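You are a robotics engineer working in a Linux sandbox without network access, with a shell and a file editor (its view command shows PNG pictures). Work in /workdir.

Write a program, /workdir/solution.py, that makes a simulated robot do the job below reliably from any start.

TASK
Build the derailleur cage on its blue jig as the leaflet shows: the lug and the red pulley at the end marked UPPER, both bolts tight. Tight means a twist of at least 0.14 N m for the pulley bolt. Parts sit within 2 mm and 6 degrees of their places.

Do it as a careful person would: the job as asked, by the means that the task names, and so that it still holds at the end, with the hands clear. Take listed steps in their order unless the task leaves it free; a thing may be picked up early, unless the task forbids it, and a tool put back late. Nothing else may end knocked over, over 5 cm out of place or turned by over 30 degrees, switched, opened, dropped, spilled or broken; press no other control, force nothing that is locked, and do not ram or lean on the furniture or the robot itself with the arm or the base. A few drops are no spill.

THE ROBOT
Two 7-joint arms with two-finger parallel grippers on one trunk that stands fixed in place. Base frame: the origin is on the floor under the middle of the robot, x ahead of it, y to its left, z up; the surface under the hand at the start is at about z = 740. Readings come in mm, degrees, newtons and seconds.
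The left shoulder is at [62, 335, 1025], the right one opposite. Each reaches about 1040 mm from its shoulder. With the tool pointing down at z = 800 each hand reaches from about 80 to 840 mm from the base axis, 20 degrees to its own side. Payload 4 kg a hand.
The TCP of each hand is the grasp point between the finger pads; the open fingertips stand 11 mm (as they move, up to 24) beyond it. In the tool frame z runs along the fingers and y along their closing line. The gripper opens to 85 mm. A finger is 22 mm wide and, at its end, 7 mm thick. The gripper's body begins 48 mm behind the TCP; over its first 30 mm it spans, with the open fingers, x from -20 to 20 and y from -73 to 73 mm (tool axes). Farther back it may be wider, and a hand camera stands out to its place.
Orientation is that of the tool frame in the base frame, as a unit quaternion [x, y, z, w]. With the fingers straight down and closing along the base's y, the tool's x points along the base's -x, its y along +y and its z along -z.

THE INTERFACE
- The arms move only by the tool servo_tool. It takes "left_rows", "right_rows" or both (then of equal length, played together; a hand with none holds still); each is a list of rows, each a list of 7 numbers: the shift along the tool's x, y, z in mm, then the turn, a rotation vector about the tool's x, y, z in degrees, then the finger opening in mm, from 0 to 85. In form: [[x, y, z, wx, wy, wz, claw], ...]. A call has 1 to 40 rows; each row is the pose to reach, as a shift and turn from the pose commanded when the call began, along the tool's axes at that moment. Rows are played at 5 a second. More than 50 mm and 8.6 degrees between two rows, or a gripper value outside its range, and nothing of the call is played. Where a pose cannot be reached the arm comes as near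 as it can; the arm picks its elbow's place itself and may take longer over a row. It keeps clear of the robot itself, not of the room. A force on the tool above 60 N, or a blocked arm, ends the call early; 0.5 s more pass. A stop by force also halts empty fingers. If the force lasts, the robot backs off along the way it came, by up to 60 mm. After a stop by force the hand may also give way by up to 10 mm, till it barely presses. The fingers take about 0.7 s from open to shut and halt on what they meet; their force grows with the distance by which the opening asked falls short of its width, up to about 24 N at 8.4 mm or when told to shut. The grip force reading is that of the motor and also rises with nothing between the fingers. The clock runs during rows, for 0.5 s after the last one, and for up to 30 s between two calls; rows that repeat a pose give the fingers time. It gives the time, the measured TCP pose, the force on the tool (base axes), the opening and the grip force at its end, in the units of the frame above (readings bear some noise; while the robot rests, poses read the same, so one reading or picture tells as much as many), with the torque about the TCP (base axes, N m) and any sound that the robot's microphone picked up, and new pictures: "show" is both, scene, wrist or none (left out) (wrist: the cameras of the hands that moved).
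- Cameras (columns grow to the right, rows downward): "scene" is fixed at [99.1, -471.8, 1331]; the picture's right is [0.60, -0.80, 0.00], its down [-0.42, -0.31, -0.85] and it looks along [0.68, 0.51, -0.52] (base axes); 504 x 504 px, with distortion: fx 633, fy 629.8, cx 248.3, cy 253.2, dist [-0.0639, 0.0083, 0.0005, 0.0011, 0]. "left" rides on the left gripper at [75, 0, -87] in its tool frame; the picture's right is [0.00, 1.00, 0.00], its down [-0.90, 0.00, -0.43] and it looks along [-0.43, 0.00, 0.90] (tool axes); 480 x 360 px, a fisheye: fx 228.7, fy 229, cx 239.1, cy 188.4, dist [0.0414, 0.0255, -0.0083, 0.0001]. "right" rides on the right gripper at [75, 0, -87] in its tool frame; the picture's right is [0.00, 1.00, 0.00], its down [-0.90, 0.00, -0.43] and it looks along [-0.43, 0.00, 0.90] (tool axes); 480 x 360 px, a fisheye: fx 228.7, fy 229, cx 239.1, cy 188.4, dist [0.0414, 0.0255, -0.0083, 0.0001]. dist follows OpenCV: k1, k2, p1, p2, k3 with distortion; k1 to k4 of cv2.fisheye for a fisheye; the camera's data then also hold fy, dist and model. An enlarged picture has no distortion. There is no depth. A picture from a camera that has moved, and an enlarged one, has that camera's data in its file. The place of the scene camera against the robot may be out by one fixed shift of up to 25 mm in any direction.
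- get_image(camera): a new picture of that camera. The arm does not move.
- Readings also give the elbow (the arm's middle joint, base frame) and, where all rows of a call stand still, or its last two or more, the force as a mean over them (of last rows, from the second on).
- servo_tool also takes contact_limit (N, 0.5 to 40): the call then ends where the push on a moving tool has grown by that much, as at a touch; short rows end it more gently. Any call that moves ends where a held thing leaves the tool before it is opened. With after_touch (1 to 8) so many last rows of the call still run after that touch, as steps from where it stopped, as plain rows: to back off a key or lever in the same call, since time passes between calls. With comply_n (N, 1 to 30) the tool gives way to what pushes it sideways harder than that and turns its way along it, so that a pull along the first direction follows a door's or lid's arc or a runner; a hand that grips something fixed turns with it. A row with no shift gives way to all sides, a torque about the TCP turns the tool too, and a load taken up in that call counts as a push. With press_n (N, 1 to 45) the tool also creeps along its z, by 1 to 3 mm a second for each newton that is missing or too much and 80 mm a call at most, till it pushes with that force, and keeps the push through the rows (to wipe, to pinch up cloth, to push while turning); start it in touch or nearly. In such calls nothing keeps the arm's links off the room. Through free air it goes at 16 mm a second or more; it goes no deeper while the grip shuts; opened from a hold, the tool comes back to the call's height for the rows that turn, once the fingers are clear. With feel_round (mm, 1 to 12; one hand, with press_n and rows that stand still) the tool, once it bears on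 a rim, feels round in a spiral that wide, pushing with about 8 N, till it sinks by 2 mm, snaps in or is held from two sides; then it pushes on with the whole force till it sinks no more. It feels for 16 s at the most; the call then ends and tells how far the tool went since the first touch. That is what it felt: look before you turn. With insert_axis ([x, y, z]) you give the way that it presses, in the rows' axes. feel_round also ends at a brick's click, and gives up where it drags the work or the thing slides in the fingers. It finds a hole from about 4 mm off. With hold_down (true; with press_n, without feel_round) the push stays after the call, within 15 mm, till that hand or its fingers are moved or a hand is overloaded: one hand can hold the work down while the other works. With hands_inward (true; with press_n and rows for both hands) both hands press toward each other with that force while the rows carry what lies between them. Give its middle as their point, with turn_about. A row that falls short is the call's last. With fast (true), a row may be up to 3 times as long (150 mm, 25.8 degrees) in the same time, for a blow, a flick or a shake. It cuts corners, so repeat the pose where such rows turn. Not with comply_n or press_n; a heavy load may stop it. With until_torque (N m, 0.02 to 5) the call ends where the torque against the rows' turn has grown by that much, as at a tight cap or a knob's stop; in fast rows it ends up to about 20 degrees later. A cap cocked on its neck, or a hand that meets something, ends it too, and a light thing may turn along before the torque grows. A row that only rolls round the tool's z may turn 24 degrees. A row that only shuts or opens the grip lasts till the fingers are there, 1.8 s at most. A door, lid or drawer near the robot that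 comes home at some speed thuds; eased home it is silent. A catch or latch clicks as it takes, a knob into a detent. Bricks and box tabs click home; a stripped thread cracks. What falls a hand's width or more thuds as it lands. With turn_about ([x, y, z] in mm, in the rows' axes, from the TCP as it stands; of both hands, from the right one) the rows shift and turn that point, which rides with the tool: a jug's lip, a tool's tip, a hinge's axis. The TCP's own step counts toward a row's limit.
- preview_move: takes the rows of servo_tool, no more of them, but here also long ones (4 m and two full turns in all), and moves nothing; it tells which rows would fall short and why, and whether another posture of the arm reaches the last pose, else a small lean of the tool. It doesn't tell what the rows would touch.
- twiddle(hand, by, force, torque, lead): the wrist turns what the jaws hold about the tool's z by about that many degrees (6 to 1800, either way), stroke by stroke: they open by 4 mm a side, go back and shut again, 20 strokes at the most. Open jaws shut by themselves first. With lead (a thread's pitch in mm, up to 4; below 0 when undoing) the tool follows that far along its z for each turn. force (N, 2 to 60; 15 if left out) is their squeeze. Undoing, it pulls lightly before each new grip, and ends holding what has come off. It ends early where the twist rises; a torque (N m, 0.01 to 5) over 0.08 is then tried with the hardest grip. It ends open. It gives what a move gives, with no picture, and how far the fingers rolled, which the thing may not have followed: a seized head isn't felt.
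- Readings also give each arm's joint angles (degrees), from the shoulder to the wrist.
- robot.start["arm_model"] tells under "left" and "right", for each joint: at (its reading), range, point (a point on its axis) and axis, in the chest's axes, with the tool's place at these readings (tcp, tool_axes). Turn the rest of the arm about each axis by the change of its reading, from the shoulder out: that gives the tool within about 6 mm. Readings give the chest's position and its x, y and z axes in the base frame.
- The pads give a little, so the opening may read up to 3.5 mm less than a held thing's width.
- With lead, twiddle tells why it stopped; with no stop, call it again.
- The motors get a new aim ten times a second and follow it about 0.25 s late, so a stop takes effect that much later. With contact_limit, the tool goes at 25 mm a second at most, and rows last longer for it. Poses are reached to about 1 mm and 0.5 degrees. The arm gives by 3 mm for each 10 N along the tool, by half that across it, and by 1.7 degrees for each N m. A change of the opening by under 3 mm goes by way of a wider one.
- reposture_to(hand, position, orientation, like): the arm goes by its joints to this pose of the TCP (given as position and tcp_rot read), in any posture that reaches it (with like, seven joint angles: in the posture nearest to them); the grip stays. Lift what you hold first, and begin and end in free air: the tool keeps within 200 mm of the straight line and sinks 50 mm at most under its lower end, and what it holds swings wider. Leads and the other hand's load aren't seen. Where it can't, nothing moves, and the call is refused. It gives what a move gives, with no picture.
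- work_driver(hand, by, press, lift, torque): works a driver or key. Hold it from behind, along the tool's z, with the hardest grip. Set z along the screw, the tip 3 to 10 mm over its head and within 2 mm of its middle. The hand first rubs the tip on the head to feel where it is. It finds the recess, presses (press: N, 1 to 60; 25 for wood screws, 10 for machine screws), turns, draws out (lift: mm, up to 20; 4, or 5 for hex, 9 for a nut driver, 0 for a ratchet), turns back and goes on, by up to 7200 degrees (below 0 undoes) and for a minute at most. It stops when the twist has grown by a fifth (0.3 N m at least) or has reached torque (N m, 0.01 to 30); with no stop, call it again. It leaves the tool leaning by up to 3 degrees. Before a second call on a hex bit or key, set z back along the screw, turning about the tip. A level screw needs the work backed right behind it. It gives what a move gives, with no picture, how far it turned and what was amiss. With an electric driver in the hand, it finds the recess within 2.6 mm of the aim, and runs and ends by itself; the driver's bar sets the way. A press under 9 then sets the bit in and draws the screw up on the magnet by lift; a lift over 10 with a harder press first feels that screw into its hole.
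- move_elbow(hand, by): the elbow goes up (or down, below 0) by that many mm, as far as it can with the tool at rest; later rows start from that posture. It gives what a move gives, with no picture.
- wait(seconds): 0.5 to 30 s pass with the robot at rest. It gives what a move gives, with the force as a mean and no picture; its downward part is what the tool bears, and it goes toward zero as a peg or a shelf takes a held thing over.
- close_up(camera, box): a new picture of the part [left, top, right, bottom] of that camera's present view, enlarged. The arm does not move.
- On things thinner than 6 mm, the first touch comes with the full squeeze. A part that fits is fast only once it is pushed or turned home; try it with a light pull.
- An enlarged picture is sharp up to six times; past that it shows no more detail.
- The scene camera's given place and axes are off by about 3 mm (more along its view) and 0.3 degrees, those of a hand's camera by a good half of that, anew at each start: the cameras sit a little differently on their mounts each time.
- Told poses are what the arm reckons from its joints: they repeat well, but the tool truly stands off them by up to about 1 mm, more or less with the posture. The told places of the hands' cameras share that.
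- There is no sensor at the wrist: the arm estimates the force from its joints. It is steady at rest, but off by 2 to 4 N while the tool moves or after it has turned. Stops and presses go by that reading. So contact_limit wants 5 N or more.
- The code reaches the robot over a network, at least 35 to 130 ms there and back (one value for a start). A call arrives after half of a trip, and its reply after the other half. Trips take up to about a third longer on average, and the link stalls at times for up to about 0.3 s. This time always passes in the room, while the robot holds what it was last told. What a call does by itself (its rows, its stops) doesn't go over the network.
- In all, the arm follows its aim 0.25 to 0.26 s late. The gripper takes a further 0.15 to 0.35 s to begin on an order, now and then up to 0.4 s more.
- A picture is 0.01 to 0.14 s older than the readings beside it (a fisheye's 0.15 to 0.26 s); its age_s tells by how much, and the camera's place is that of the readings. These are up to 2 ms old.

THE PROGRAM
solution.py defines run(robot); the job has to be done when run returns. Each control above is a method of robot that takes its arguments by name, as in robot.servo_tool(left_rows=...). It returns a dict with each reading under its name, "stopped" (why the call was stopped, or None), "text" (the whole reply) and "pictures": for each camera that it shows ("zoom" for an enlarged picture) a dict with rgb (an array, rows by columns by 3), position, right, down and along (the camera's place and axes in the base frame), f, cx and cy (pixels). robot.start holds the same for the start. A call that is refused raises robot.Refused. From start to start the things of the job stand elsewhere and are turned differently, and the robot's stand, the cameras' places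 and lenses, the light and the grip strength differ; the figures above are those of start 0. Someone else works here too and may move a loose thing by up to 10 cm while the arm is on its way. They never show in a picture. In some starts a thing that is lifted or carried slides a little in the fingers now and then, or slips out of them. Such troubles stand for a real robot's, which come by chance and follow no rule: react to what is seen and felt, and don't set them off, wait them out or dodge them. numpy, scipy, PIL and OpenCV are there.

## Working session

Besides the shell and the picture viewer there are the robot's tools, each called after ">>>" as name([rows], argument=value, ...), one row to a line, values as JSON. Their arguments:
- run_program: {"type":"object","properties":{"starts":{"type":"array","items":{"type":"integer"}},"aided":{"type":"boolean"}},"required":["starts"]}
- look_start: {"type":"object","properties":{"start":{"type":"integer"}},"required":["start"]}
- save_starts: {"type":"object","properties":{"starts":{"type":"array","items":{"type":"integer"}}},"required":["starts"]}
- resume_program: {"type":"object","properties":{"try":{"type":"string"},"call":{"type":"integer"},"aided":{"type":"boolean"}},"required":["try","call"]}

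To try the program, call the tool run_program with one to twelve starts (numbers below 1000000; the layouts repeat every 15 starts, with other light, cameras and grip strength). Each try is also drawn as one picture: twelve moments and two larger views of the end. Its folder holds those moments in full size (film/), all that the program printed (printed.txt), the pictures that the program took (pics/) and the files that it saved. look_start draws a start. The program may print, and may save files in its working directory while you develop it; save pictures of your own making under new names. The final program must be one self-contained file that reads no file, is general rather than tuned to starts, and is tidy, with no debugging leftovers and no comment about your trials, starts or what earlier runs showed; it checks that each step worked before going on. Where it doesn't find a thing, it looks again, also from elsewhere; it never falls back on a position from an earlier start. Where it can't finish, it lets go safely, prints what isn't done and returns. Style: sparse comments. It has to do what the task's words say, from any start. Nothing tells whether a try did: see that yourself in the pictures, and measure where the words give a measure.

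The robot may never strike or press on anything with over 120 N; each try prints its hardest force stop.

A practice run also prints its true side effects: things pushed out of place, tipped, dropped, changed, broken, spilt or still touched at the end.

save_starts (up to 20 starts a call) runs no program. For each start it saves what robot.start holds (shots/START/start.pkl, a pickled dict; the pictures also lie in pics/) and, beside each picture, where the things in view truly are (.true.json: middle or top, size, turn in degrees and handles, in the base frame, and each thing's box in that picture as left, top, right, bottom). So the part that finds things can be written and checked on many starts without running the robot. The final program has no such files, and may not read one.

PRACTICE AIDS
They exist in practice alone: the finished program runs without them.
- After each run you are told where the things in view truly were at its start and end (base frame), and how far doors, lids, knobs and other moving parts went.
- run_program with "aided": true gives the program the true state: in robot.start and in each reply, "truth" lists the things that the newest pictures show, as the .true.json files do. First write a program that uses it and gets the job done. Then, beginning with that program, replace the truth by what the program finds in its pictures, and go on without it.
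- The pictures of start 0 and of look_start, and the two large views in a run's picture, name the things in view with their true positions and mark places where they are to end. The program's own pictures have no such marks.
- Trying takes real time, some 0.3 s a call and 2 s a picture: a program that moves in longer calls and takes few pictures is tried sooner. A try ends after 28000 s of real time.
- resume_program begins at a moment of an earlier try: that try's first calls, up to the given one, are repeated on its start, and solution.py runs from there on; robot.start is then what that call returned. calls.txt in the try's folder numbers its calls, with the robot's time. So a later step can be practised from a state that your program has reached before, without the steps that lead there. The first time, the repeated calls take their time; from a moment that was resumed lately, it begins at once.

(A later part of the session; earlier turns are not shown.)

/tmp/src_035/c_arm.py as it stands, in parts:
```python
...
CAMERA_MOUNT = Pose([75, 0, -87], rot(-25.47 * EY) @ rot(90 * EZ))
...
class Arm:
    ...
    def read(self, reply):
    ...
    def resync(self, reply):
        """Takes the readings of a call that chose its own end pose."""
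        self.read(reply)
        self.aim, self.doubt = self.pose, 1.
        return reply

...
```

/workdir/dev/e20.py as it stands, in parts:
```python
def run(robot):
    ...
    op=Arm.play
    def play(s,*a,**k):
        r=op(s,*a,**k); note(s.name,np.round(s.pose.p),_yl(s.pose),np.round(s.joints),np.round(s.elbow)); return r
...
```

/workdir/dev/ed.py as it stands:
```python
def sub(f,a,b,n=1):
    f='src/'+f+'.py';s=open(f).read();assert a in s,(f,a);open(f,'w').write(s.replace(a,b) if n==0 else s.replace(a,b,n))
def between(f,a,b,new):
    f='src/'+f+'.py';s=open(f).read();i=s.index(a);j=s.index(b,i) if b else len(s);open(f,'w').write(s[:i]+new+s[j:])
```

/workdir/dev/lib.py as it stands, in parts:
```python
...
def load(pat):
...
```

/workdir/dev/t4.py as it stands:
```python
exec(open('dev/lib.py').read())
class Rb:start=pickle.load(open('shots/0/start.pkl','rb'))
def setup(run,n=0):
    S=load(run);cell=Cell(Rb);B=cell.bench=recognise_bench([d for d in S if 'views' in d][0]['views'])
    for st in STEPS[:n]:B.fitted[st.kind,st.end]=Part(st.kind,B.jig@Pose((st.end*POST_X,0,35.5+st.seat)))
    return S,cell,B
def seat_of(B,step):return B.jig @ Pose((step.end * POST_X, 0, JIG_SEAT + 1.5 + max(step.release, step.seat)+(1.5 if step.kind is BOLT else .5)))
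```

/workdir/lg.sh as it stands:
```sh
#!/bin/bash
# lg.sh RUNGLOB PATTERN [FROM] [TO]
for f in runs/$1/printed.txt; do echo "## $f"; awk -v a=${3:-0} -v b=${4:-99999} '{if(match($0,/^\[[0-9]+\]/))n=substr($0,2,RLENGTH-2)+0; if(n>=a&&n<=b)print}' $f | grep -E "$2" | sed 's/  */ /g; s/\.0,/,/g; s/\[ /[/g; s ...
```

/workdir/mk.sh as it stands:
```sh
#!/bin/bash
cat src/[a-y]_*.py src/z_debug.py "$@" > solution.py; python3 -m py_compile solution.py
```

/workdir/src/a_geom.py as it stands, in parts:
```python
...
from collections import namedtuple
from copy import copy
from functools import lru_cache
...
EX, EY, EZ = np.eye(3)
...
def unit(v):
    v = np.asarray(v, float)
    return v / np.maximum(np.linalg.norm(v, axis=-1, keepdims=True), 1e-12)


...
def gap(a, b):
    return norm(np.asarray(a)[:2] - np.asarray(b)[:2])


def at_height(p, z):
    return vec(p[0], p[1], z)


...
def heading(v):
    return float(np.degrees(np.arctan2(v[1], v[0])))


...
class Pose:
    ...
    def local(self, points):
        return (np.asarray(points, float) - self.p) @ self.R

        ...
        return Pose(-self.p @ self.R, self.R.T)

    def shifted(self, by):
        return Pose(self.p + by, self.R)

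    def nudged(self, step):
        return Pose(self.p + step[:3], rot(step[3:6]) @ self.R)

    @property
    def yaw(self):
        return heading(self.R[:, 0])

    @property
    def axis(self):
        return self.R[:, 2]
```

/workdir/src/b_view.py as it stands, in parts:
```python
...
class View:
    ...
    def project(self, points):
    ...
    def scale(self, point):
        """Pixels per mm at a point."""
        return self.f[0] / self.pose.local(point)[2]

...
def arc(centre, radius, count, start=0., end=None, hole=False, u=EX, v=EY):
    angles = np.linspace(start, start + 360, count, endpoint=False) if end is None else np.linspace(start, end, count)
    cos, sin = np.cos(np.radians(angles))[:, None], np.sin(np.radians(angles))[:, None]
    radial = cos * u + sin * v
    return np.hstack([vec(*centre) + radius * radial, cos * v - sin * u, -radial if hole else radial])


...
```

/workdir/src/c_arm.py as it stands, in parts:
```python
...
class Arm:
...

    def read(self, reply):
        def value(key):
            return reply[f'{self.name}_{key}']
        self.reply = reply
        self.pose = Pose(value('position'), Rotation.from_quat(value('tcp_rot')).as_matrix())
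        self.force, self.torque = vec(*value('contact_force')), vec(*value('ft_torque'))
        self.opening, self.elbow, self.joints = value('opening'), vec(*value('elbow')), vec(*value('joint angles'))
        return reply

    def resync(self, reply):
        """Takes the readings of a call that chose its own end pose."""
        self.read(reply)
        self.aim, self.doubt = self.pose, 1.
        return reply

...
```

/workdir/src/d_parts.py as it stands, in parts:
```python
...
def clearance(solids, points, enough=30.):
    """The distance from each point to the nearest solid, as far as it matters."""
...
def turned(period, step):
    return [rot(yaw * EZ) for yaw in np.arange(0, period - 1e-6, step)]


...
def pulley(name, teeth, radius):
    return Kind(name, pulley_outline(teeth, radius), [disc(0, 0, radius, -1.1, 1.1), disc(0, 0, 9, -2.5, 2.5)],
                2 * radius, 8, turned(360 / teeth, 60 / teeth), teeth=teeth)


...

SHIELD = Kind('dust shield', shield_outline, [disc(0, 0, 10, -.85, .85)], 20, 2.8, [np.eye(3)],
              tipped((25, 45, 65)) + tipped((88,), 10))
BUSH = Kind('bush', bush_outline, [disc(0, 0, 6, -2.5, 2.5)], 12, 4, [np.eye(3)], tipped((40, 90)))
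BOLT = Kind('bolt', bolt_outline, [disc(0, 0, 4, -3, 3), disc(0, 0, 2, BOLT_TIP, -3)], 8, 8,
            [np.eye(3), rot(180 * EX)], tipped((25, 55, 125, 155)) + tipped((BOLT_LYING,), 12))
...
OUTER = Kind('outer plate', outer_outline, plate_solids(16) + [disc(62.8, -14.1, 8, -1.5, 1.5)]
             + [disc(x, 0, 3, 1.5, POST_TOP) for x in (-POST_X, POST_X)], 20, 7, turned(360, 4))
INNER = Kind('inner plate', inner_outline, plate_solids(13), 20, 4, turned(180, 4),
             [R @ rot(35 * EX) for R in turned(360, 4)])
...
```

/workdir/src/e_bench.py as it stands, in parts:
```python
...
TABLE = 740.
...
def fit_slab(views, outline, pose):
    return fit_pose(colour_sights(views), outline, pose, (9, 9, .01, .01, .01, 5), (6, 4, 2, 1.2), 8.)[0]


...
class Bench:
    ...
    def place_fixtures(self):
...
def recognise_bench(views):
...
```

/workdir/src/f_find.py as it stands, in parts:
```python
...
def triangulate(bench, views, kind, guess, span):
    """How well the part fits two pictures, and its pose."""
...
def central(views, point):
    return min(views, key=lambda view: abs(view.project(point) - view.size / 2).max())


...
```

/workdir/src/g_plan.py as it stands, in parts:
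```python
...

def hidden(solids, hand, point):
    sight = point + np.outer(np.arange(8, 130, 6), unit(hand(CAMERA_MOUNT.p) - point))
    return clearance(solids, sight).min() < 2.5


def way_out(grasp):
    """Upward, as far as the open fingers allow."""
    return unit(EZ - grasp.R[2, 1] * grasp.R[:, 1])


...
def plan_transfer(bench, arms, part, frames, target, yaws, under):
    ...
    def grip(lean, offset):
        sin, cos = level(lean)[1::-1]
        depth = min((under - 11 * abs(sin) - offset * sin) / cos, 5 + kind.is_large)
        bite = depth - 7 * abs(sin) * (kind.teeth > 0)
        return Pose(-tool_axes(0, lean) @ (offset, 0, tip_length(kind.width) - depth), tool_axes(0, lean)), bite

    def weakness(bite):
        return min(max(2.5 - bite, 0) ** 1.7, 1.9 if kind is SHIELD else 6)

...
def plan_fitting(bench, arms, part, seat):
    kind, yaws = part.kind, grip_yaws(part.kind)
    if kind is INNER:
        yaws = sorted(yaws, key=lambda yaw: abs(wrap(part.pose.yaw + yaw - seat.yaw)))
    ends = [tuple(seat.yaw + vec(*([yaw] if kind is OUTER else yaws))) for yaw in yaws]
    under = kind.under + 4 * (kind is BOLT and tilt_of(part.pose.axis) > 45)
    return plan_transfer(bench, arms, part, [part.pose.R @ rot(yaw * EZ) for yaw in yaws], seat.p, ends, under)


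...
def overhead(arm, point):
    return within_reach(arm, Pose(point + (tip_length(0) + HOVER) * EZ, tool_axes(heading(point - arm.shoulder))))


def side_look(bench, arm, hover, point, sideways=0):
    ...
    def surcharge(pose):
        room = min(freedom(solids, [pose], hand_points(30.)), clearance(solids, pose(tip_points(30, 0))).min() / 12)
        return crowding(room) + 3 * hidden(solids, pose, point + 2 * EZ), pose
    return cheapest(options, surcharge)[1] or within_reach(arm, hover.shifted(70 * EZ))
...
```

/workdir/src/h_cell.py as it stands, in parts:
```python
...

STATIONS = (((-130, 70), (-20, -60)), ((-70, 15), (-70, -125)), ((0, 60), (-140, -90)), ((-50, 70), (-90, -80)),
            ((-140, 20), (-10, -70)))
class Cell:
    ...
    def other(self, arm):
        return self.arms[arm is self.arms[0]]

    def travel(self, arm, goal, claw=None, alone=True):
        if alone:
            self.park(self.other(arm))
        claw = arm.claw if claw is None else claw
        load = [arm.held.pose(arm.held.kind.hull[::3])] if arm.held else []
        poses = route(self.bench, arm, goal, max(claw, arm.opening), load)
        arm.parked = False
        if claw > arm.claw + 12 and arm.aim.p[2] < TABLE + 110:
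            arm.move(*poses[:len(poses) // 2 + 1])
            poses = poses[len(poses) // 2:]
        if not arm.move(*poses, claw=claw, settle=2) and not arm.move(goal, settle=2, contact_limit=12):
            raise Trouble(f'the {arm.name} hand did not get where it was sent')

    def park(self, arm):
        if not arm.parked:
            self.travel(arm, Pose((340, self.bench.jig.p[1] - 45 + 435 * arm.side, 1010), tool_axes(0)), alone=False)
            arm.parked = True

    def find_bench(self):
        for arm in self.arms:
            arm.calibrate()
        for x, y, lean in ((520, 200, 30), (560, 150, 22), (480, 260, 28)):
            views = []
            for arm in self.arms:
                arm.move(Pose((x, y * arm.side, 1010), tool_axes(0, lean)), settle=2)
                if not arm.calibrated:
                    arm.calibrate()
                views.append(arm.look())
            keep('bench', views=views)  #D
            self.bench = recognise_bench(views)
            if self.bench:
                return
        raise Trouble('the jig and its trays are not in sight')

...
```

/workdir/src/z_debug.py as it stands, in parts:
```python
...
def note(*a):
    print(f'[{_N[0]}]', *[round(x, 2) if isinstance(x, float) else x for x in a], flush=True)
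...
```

```bash
cd /workdir; cat dev/lib.py | head -30; cat > dev/t14.py <<'EOF'
exec(open('dev/t4.py').read())
from PIL import Image
ims=[]
for run in ('039_start20','039_start23','039_start18'):
    S,cell,B=setup(run)
    d=[d for d in S if 'stations' in d][1]
    views=[v[0] for v in d['stations']]
    B.parts_tray=fit_slab(views,tray_outline,B.parts_tray);B.place_fixtures()
    print(run,B.tube_mouth)
    for st in d['stations']:
        v=central(st[1:],B.tube_mouth); c=v.project(B.tube_mouth); s=v.scale(B.tube_mouth); r=int(28*s)
        im=cv2.getRectSubPix(np.ascontiguousarray(v.rgb),(2*r,2*r),tuple(map(float,c))); k=300/(2*r)
        im=cv2.resize(im,(300,300),interpolation=cv2.INTER_CUBIC)
        for p in v.project(arc(B.tube_mouth,10,24)[:,:3]): cv2.circle(im,tuple(map(int,(p-c)*k+150)),1,(0,255,0),-1)
        ims.append(im)
Image.fromarray(np.vstack([np.hstack(ims[0::2]),np.hstack(ims[1::2])])).save('pics/a.png')
EOF
./mk.sh dev/none.py; python3 dev/t14.py; for s in 20 23 18; do W=100 ./lg.sh "039_start$s" '\] (driver|bit) '; done
```

```text
import glob,pickle,sys,os
for f in sorted(glob.glob('/workdir/src/[a-z]_*.py')): exec(compile(open(f).read(),f,'exec'))
def keep(*a,**k):pass
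def _un(x):
    if isinstance(x,tuple) and x and isinstance(x[0],str) and x[0]=='Pose': return Pose(x[1],x[2])
    if isinstance(x,tuple) and x and isinstance(x[0],str) and x[0]=='View':
        v=View.__new__(View);v.__dict__.update(_un(x[1]));v._cache={};return v
    if isinstance(x,dict): return {k:_un(v) for k,v in x.items()}
    if isinstance(x,list): return [_un(v) for v in x]
    return x
def load(pat):
    out=[]
    for fn in sorted(glob.glob(f'/workdir/runs/{pat}/keep.pkl')):
        with open(fn,'rb') as f:
            while True:
                try:n,t,d=pickle.load(f)
                except (EOFError,pickle.UnpicklingError):break
                d=_un(d);d['n']=n;d['tag']=t;d['run']=fn.split('/')[-2];out.append(d)
    return out
def ortho(v,c,hx,hy,res,z=None,grid=None,gain=1):
    X,Y=np.meshgrid(c[0]+hx-np.arange(0,2*hx,res),c[1]+hy-np.arange(0,2*hy,res),indexing='ij')
    u=v.project(np.stack([X,Y,X*0+(c[2] if z is None else z)],-1));im=np.clip(sample(v.rgb,u)*v.inside(u)[...,None].astype(float)*gain,0,255).astype(np.uint8)
    im=np.ascontiguousarray(im)
    if grid:
        for x in np.arange(-(hx//grid)*grid,hx,grid):
            for y in np.arange(-(hy//grid)*grid,hy,grid): cv2.circle(im,(int(round((hy-y)/res)),int(round((hx-x)/res))),1+(x==0 and y==0),(0,255,0),-1)
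    return im
def tile(ims,cols,name='pics/a.png',scale=1):
    h=max(i.shape[0] for i in ims);w=max(i.shape[1] for i in ims)
    W=np.zeros((h*((len(ims)+cols-1)//cols),w*cols,3),np.uint8)
039_start20 [ 719.92 -203.42  793.5 ]
039_start23 [ 767.33 -202.82  793.5 ]
039_start18 [ 767.41 -102.88  793.5 ]
## runs/039_start20/printed.txt
[433] driver right [-12.53 0. 94.12] 46.21 21.69
[442] bit [-2.19 -2.92 -0. ] 0.91
[446] bit [0.07 1.48 -0. ] 0.9
[451] bit [-0.05 -0.23 -0. ] 0.86
[510] bit [-1.64 -2.51 -0. ] 0.88
[517] bit [-1.26 1.42 -0. ] 0.79
[521] bit [-0.02 0.95 -0. ] 0.85
[526] bit [0.05 0.15 -0. ] 0.88
[531] bit [-0.38 2.49 -0. ] 0.77
[536] bit [0.36 -3.28 -0. ] 0.78
[620] bit [-2.09 -3.48 -0. ] 0.69
[625] bit [-0.53 -9.25 0. ] 0.78
[629] bit [0.44 0.02 0. ] 0.6
[716] bit [7.83 -4.85 0. ] 0.48
[721] bit [-5.25 -0.42 -0. ] 0.87
[725] bit [0.15 1.18 -0. ] 0.8
[730] bit [0.1 0.67 -0. ] 0.88
[791] bit [0.99 -1.87 -0. ] 0.79
## runs/039_start23/printed.txt
[377] driver right [-30.78 0. 89.57] 45.56 19.58
[386] bit [0.75 0.29 -0. ] 0.87
[390] bit [-0.21 0.16 -0. ] 0.88
[477] bit [-6.13 2.24 0. ] 0.77
[484] bit [-0.59 -2.52 0. ] 0.71
[488] bit [-0.08 1.24 0. ] 0.9
[493] bit [0.26 0.18 0. ] 0.88
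[498] bit [-0.09 -1.16 0. ] 0.74
[503] bit [-0.18 0.91 0. ] 0.88
[572] bit [0.26 -1.46 0. ] 0.83
## runs/039_start18/printed.txt
[360] driver left [-42.25 0. 84.47] -16.63 16.52
[369] bit [-0.63 2.47 -0. ] 0.92
[373] bit [0.07 -1.2 -0. ] 0.84
[456] bit [-2.93 4.74 -0. ] 0.81
[463] bit [-0.16 2.53 -0. ] 0.61
[467] bit [-0.34 -0.16 -0. ] 0.72
[472] bit [0.07 -0.27 -0. ] 0.76
[533] bit [-0.7 0. -0. ] 0.58
```

View /workdir/pics/a.png

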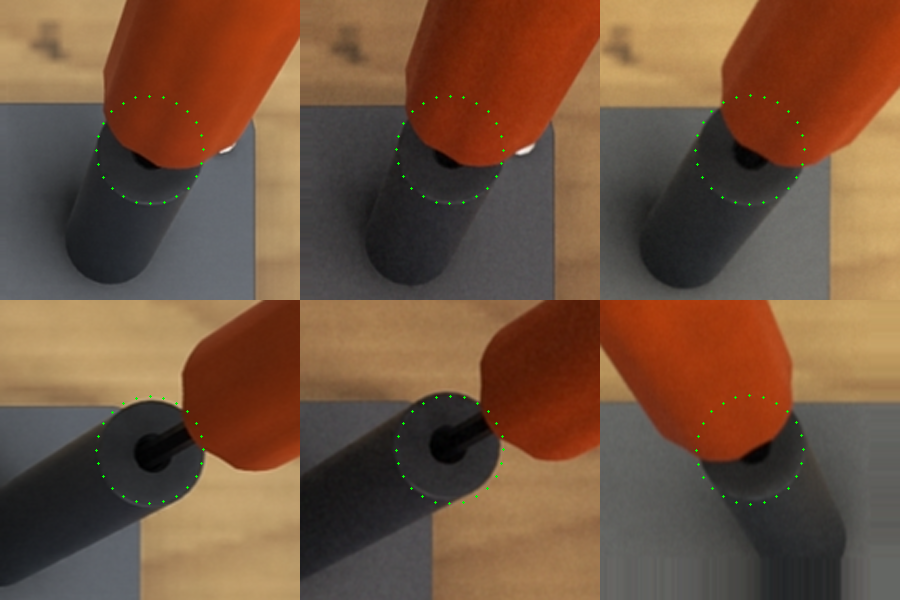

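```bash
cd /workdir; cp -r src src_039; cat > /tmp/e1.py <<'EOF'
exec(open('dev/ed.py').read())
# --- posture
sub('c_arm','''    def read(self, reply):''','''    @property
    def twisted(self):
        return abs(self.joints[2]) > 50

    def read(self, reply):''')
between('c_arm','    def resync(self','    def play(','''    def untwist(self):
        """Brings the elbow back over the line from shoulder to wrist; the hand has to be in free air."""
        bearing = heading(self.aim.p - self.shoulder)
        like = [-self.side * bearing, 20, 0, 100, 0, 60, float(self.side * (bearing - self.yaw))]
        with suppress(self.robot.Refused):
            self.read(self.robot.reposture_to(hand=self.name, position=self.aim.p.tolist(), like=like,
                                              orientation=Rotation.from_matrix(self.aim.R).as_quat().tolist()))
            self.aim, self.doubt = self.pose, 1.
        note('untwisted', self.name, self.joints)  #D

''')
sub('a_geom','from copy import copy','from contextlib import suppress\nfrom copy import copy')
sub('h_cell','''            self.park(self.other(arm))
''','''            self.park(self.other(arm))
        if arm.twisted and not arm.held and gap(arm.aim.p, goal.p) > 90 and goal.p[2] < FREE_AIR:
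            self.travel(arm, overhead(arm, at_height((3 * arm.aim.p + arm.shoulder) / 4, FREE_AIR)), alone=False)
''')
sub('h_cell','''did not get where it was sent')
''','''did not get where it was sent')
        if arm.twisted and not arm.held and goal.p[2] >= FREE_AIR:
            arm.untwist()
''')
sub('h_cell','STATIONS = (','FREE_AIR = TABLE + 200\nSTATIONS = (')
sub('h_cell','Pose((340, self','Pose((400, self')
sub('h_cell','''                if not arm.calibrated:
''','''                if arm.twisted:
                    arm.untwist()
                if not arm.calibrated:
''')
# --- bites
sub('d_parts','2 * radius, 8, turned','2 * radius, 11, turned')
sub('d_parts','20, 2.8, [np.eye(3)]','20, 4.3, [np.eye(3)]')
sub('d_parts',"BOLT_TIP, -3)], 8, 8,","BOLT_TIP, -3)], 8, 7.3,")
sub('d_parts','20, 7, turned(360, 4)','20, 11, turned(360, 4)')
sub('d_parts','20, 4, turned(180, 4)','20, 9, turned(180, 4)')
sub('g_plan','5 + kind.is_large)','8 if kind.is_large else 5)')
sub('g_plan','''1.9 if kind is SHIELD else 6)''','''1.9 if kind is SHIELD else 6) + .12 * max(6 - bite, 0)''')
sub('g_plan','kind.under + 4 * (','kind.under + 4.7 * (')
# --- sight
between('g_plan','def hidden(','def way_out','''def hidden(solids, hand, point):
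    camera = hand @ CAMERA_MOUNT
    across, down, _ = unit(camera.local(point))
    sight = point + np.outer(np.arange(8, 130, 6), unit(camera.p - point))
    return abs(across) > .7 or not -.6 < down < .42 or clearance(solids, sight).min() < 2.5


''')
sub('g_plan','3 * hidden(solids','10 * hidden(solids')
EOF
python3 /tmp/e1.py; grep -n "resync\|\.rest(\|missing\|fitted" src/*.py | cut -c1-170; cat dev/t11.py
```

```text
src/e_bench.py:95:        self.loose, self.fitted, self.neighbours, self.failed_poses = [], {}, [], []
src/e_bench.py:115:        parts = [*self.fitted.values(), *(self.loose if loose else [])]
src/f_find.py:115:    others = [*bench.fitted.values(), *(part for part in bench.loose if part.kind not in wanted)]
src/h_cell.py:14:        self.missing = {OUTER: 1, INNER: 1, PURPLE: 1, RED: 1, SHIELD: 4, BUSH: 2, BOLT: 2}
src/h_cell.py:75:        for part in inventory(bench, stations, {kind: self.missing[kind] for kind in kinds}, self.mistaken):
src/i_fit.py:240:            cell.bench.fitted[kind, step.end] = Part(kind, Pose(seat, levelled(part.pose.R)))
src/i_fit.py:241:            cell.missing[kind] -= 1
src/i_fit.py:275:    raise Stuck(f'the {describe(step)} could not be fitted')
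src/k_bolts.py:22:    bolt, home = cell.bench.fitted[BOLT, end], TABLE + HEAD_HOME
src/k_bolts.py:74:        steps = min(len(sweep(bench, arm, held, bench.fitted[BOLT, end].pose.p, 18)) for end in (UPPER, LOWER))
src/k_bolts.py:179:    watcher, top = cell.other(arm), cell.bench.fitted[BOLT, end].pose.p + 3 * EZ
src/k_bolts.py:180:    pulley = cell.bench.fitted[RED if end == UPPER else PURPLE, end]
src/l_main.py:5:    bench, plate = cell.bench, cell.bench.fitted[INNER, 0]
exec(open('dev/t4.py').read())
import time
# plans for all parts as surveyed
for run in sys.argv[1:]:
    S,cell,B=setup(run,0);sv=[d for d in S if d['tag']=='survey'][:2];del S
    note_=note;note=lambda *a:0
    for d,t in zip(sv,('plate_tray','parts_tray')):
        B.loose+=inventory(B,d['stations'],{KN[k]:cell.missing[KN[k]] for k in d['kinds']},[])
        setattr(B,t,fit_slab([s[0] for s in d['stations']],tray_outline,getattr(B,t)))
    B.place_fixtures();print('##',run,B.parts_tray.p,len(B.loose))
    for st in STEPS:
        ps=[p for p in B.loose if p.kind is st.kind];t=time.time()
        if ps:
            try:
                part,plan,direct=choose(cell,ps,seat_of(B,st));B.loose.remove(part)
                c=(plan_fitting(B,cell.arms,part,seat_of(B,st)) if direct else plan_laying(B,cell.arms,part))[0]
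                if c>2.2 or not direct or os.environ.get('V'):print(st.kind.name,part.pose.p,round(tilt_of(part.pose.axis)),direct,round(c,1),show_plan(plan,part),round(time.time()-t))
            except Trouble as e:print(e,[p.pose.p for p in ps])
        else:print('none',st.kind.name)
        B.fitted[st.kind,st.end]=Part(st.kind,B.jig@Pose((st.end*POST_X,0,35.5+st.seat)))
```

```bash
cd /workdir; cat > dev/t15.py <<'EOF'
exec(open('dev/lib.py').read())
note=lambda *a:0
run=sys.argv[1]
S=load(run);B=recognise_bench([d for d in S if 'views' in d][0]['views'])
out={}
for d in S:
    if d['tag']!='inspect':continue
    l=B.jig.local(d['guess'].p)
    if abs(l[1])>4 or l[2]<33 or abs(l[0])>50:continue
    h=l[2]-35.5;k=d['kind'][:4]+('T' if d['kind'][0]=='d' and h>6 else '')
    out.setdefault(k,[]).append('%.2f/%.0f'%(d['score'],d['fit'].p[2]-d['guess'].p[2]))
    for kind,z in {'red ':[(SHIELD,9)],'purp':[(SHIELD,9)],'dust':[(BUSH,5.7)],'bush':[(SHIELD,9)]}.get(k,[]):
        g=Pose(d['guess'].p+(z-h)*EZ);s,p=triangulate(B,d['views'],kind,g,7)
        out.setdefault('NO'+kind.name[:2]+'@'+k,[]).append('%.2f/%.0f'%(s,p.p[2]-g.p[2]))
print(run[-2:],'; '.join(k+' '+' '.join(v[:4]) for k,v in out.items() if k!='bolt'))
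EOF
nproc; ls -d runs/039* | xargs -n1 basename | xargs -P4 -n1 python3 dev/t15.py
```

```text
2
15 oute 0.82/1; dust 0.81/-0 0.83/0; NObu@dust 0.31/-1 0.18/1; bush 0.80/1 0.77/1; NOdu@bush 0.65/-7 0.65/-7; red  0.92/2; NOdu@red  0.22/0; purp 0.87/2; NOdu@purp 0.23/0; dustT 0.76/0 0.93/1; inne 0.85/1 0.84/1 0.83/1
16 oute 0.82/1; dust 0.74/0 0.73/1; NObu@dust 0.23/-7 0.29/-4; bush 0.78/1 0.76/2; NOdu@bush 0.59/-7 0.55/-6; red  0.86/2; NOdu@red  0.19/-0; purp 0.79/1; NOdu@purp 0.21/1; dustT 0.76/2 0.94/1; inne 0.77/1 0.83/1
18 oute 0.83/-0; dust 0.75/0 0.72/-0; NObu@dust 0.24/-4 0.17/1; bush 0.72/2 0.75/1; NOdu@bush 0.52/-6 0.50/-6; red  0.88/1; NOdu@red  0.23/-5; purp 0.83/1; NOdu@purp 0.23/7; dustT 0.71/-0 0.91/0; inne 0.84/1 0.82/1 0.80/0
17 oute 0.80/1; dust 0.69/1 0.73/1; NObu@dust 0.22/2 0.21/2; bush 0.76/1 0.77/2; NOdu@bush 0.51/-7 0.52/-7; red  0.90/2; NOdu@red  0.19/7; purp 0.80/1; NOdu@purp 0.19/2; dustT 0.75/2 0.91/1; inne 0.80/1 0.82/1
24 oute 0.79/1
20 oute 0.83/0; dust 0.69/0 0.73/0; NObu@dust 0.24/-3 0.22/-2; bush 0.73/2 0.76/0; NOdu@bush 0.51/-7 0.72/-8; red  0.88/1; NOdu@red  0.24/-4; purp 0.83/1; NOdu@purp 0.22/0; dustT 0.74/1 0.92/1
22 oute 0.82/1; dust 0.77/-1 0.80/1; NObu@dust 0.28/-10 0.25/-4; bush 0.77/1 0.77/2; NOdu@bush 0.59/-7 0.61/-6; red  0.92/2; NOdu@red  0.20/-4; purp 0.83/1; NOdu@purp 0.19/-2; dustT 0.77/2 0.94/1; inne 0.76/0
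23 oute 0.85/0; dust 0.76/0 0.78/-0; NObu@dust 0.19/2 0.16/0; bush 0.79/0 0.75/1; NOdu@bush 0.73/-7 0.75/-7; red  0.86/1; NOdu@red  0.20/6; purp 0.74/0; NOdu@purp 0.21/4; dustT 0.75/-0 0.94/1; inne 0.82/1 0.83/1
25 oute 0.77/0; dust 0.88/0 0.87/1; NObu@dust 0.17/9 0.27/-7; bush 0.79/1 0.76/0; NOdu@bush 0.51/-7 0.51/-6; red  0.89/2; NOdu@red  0.20/9; purp 0.82/2; NOdu@purp 0.29/1; dustT 0.76/2 0.93/1
27 oute 0.79/0; dust 0.69/0 0.68/-0; NObu@dust 0.17/1 0.19/0; bush 0.74/2 0.80/0; NOdu@bush 0.52/-7 0.66/-8; red  0.90/2; NOdu@red  0.19/-2; purp 0.83/1; NOdu@purp 0.19/4; dustT 0.73/-1 0.92/-0; inne 0.85/1 0.83/1
29 oute 0.82/-0; dust 0.67/1 0.74/-1; NObu@dust 0.15/6 0.23/-6; bush 0.79/1 0.82/-0; NOdu@bush 0.51/-7 0.70/-8; red  0.87/1; NOdu@red  0.21/4; purp 0.82/1; NOdu@purp 0.20/2; dustT 0.75/1 0.94/1Traceback (most recent call last):
  File "/workdir/dev/t15.py", line 8, in <module>
    l=B.jig.local(d['guess'].p)
      ^^^^^
AttributeError: 'NoneType' object has no attribute 'jig'
```

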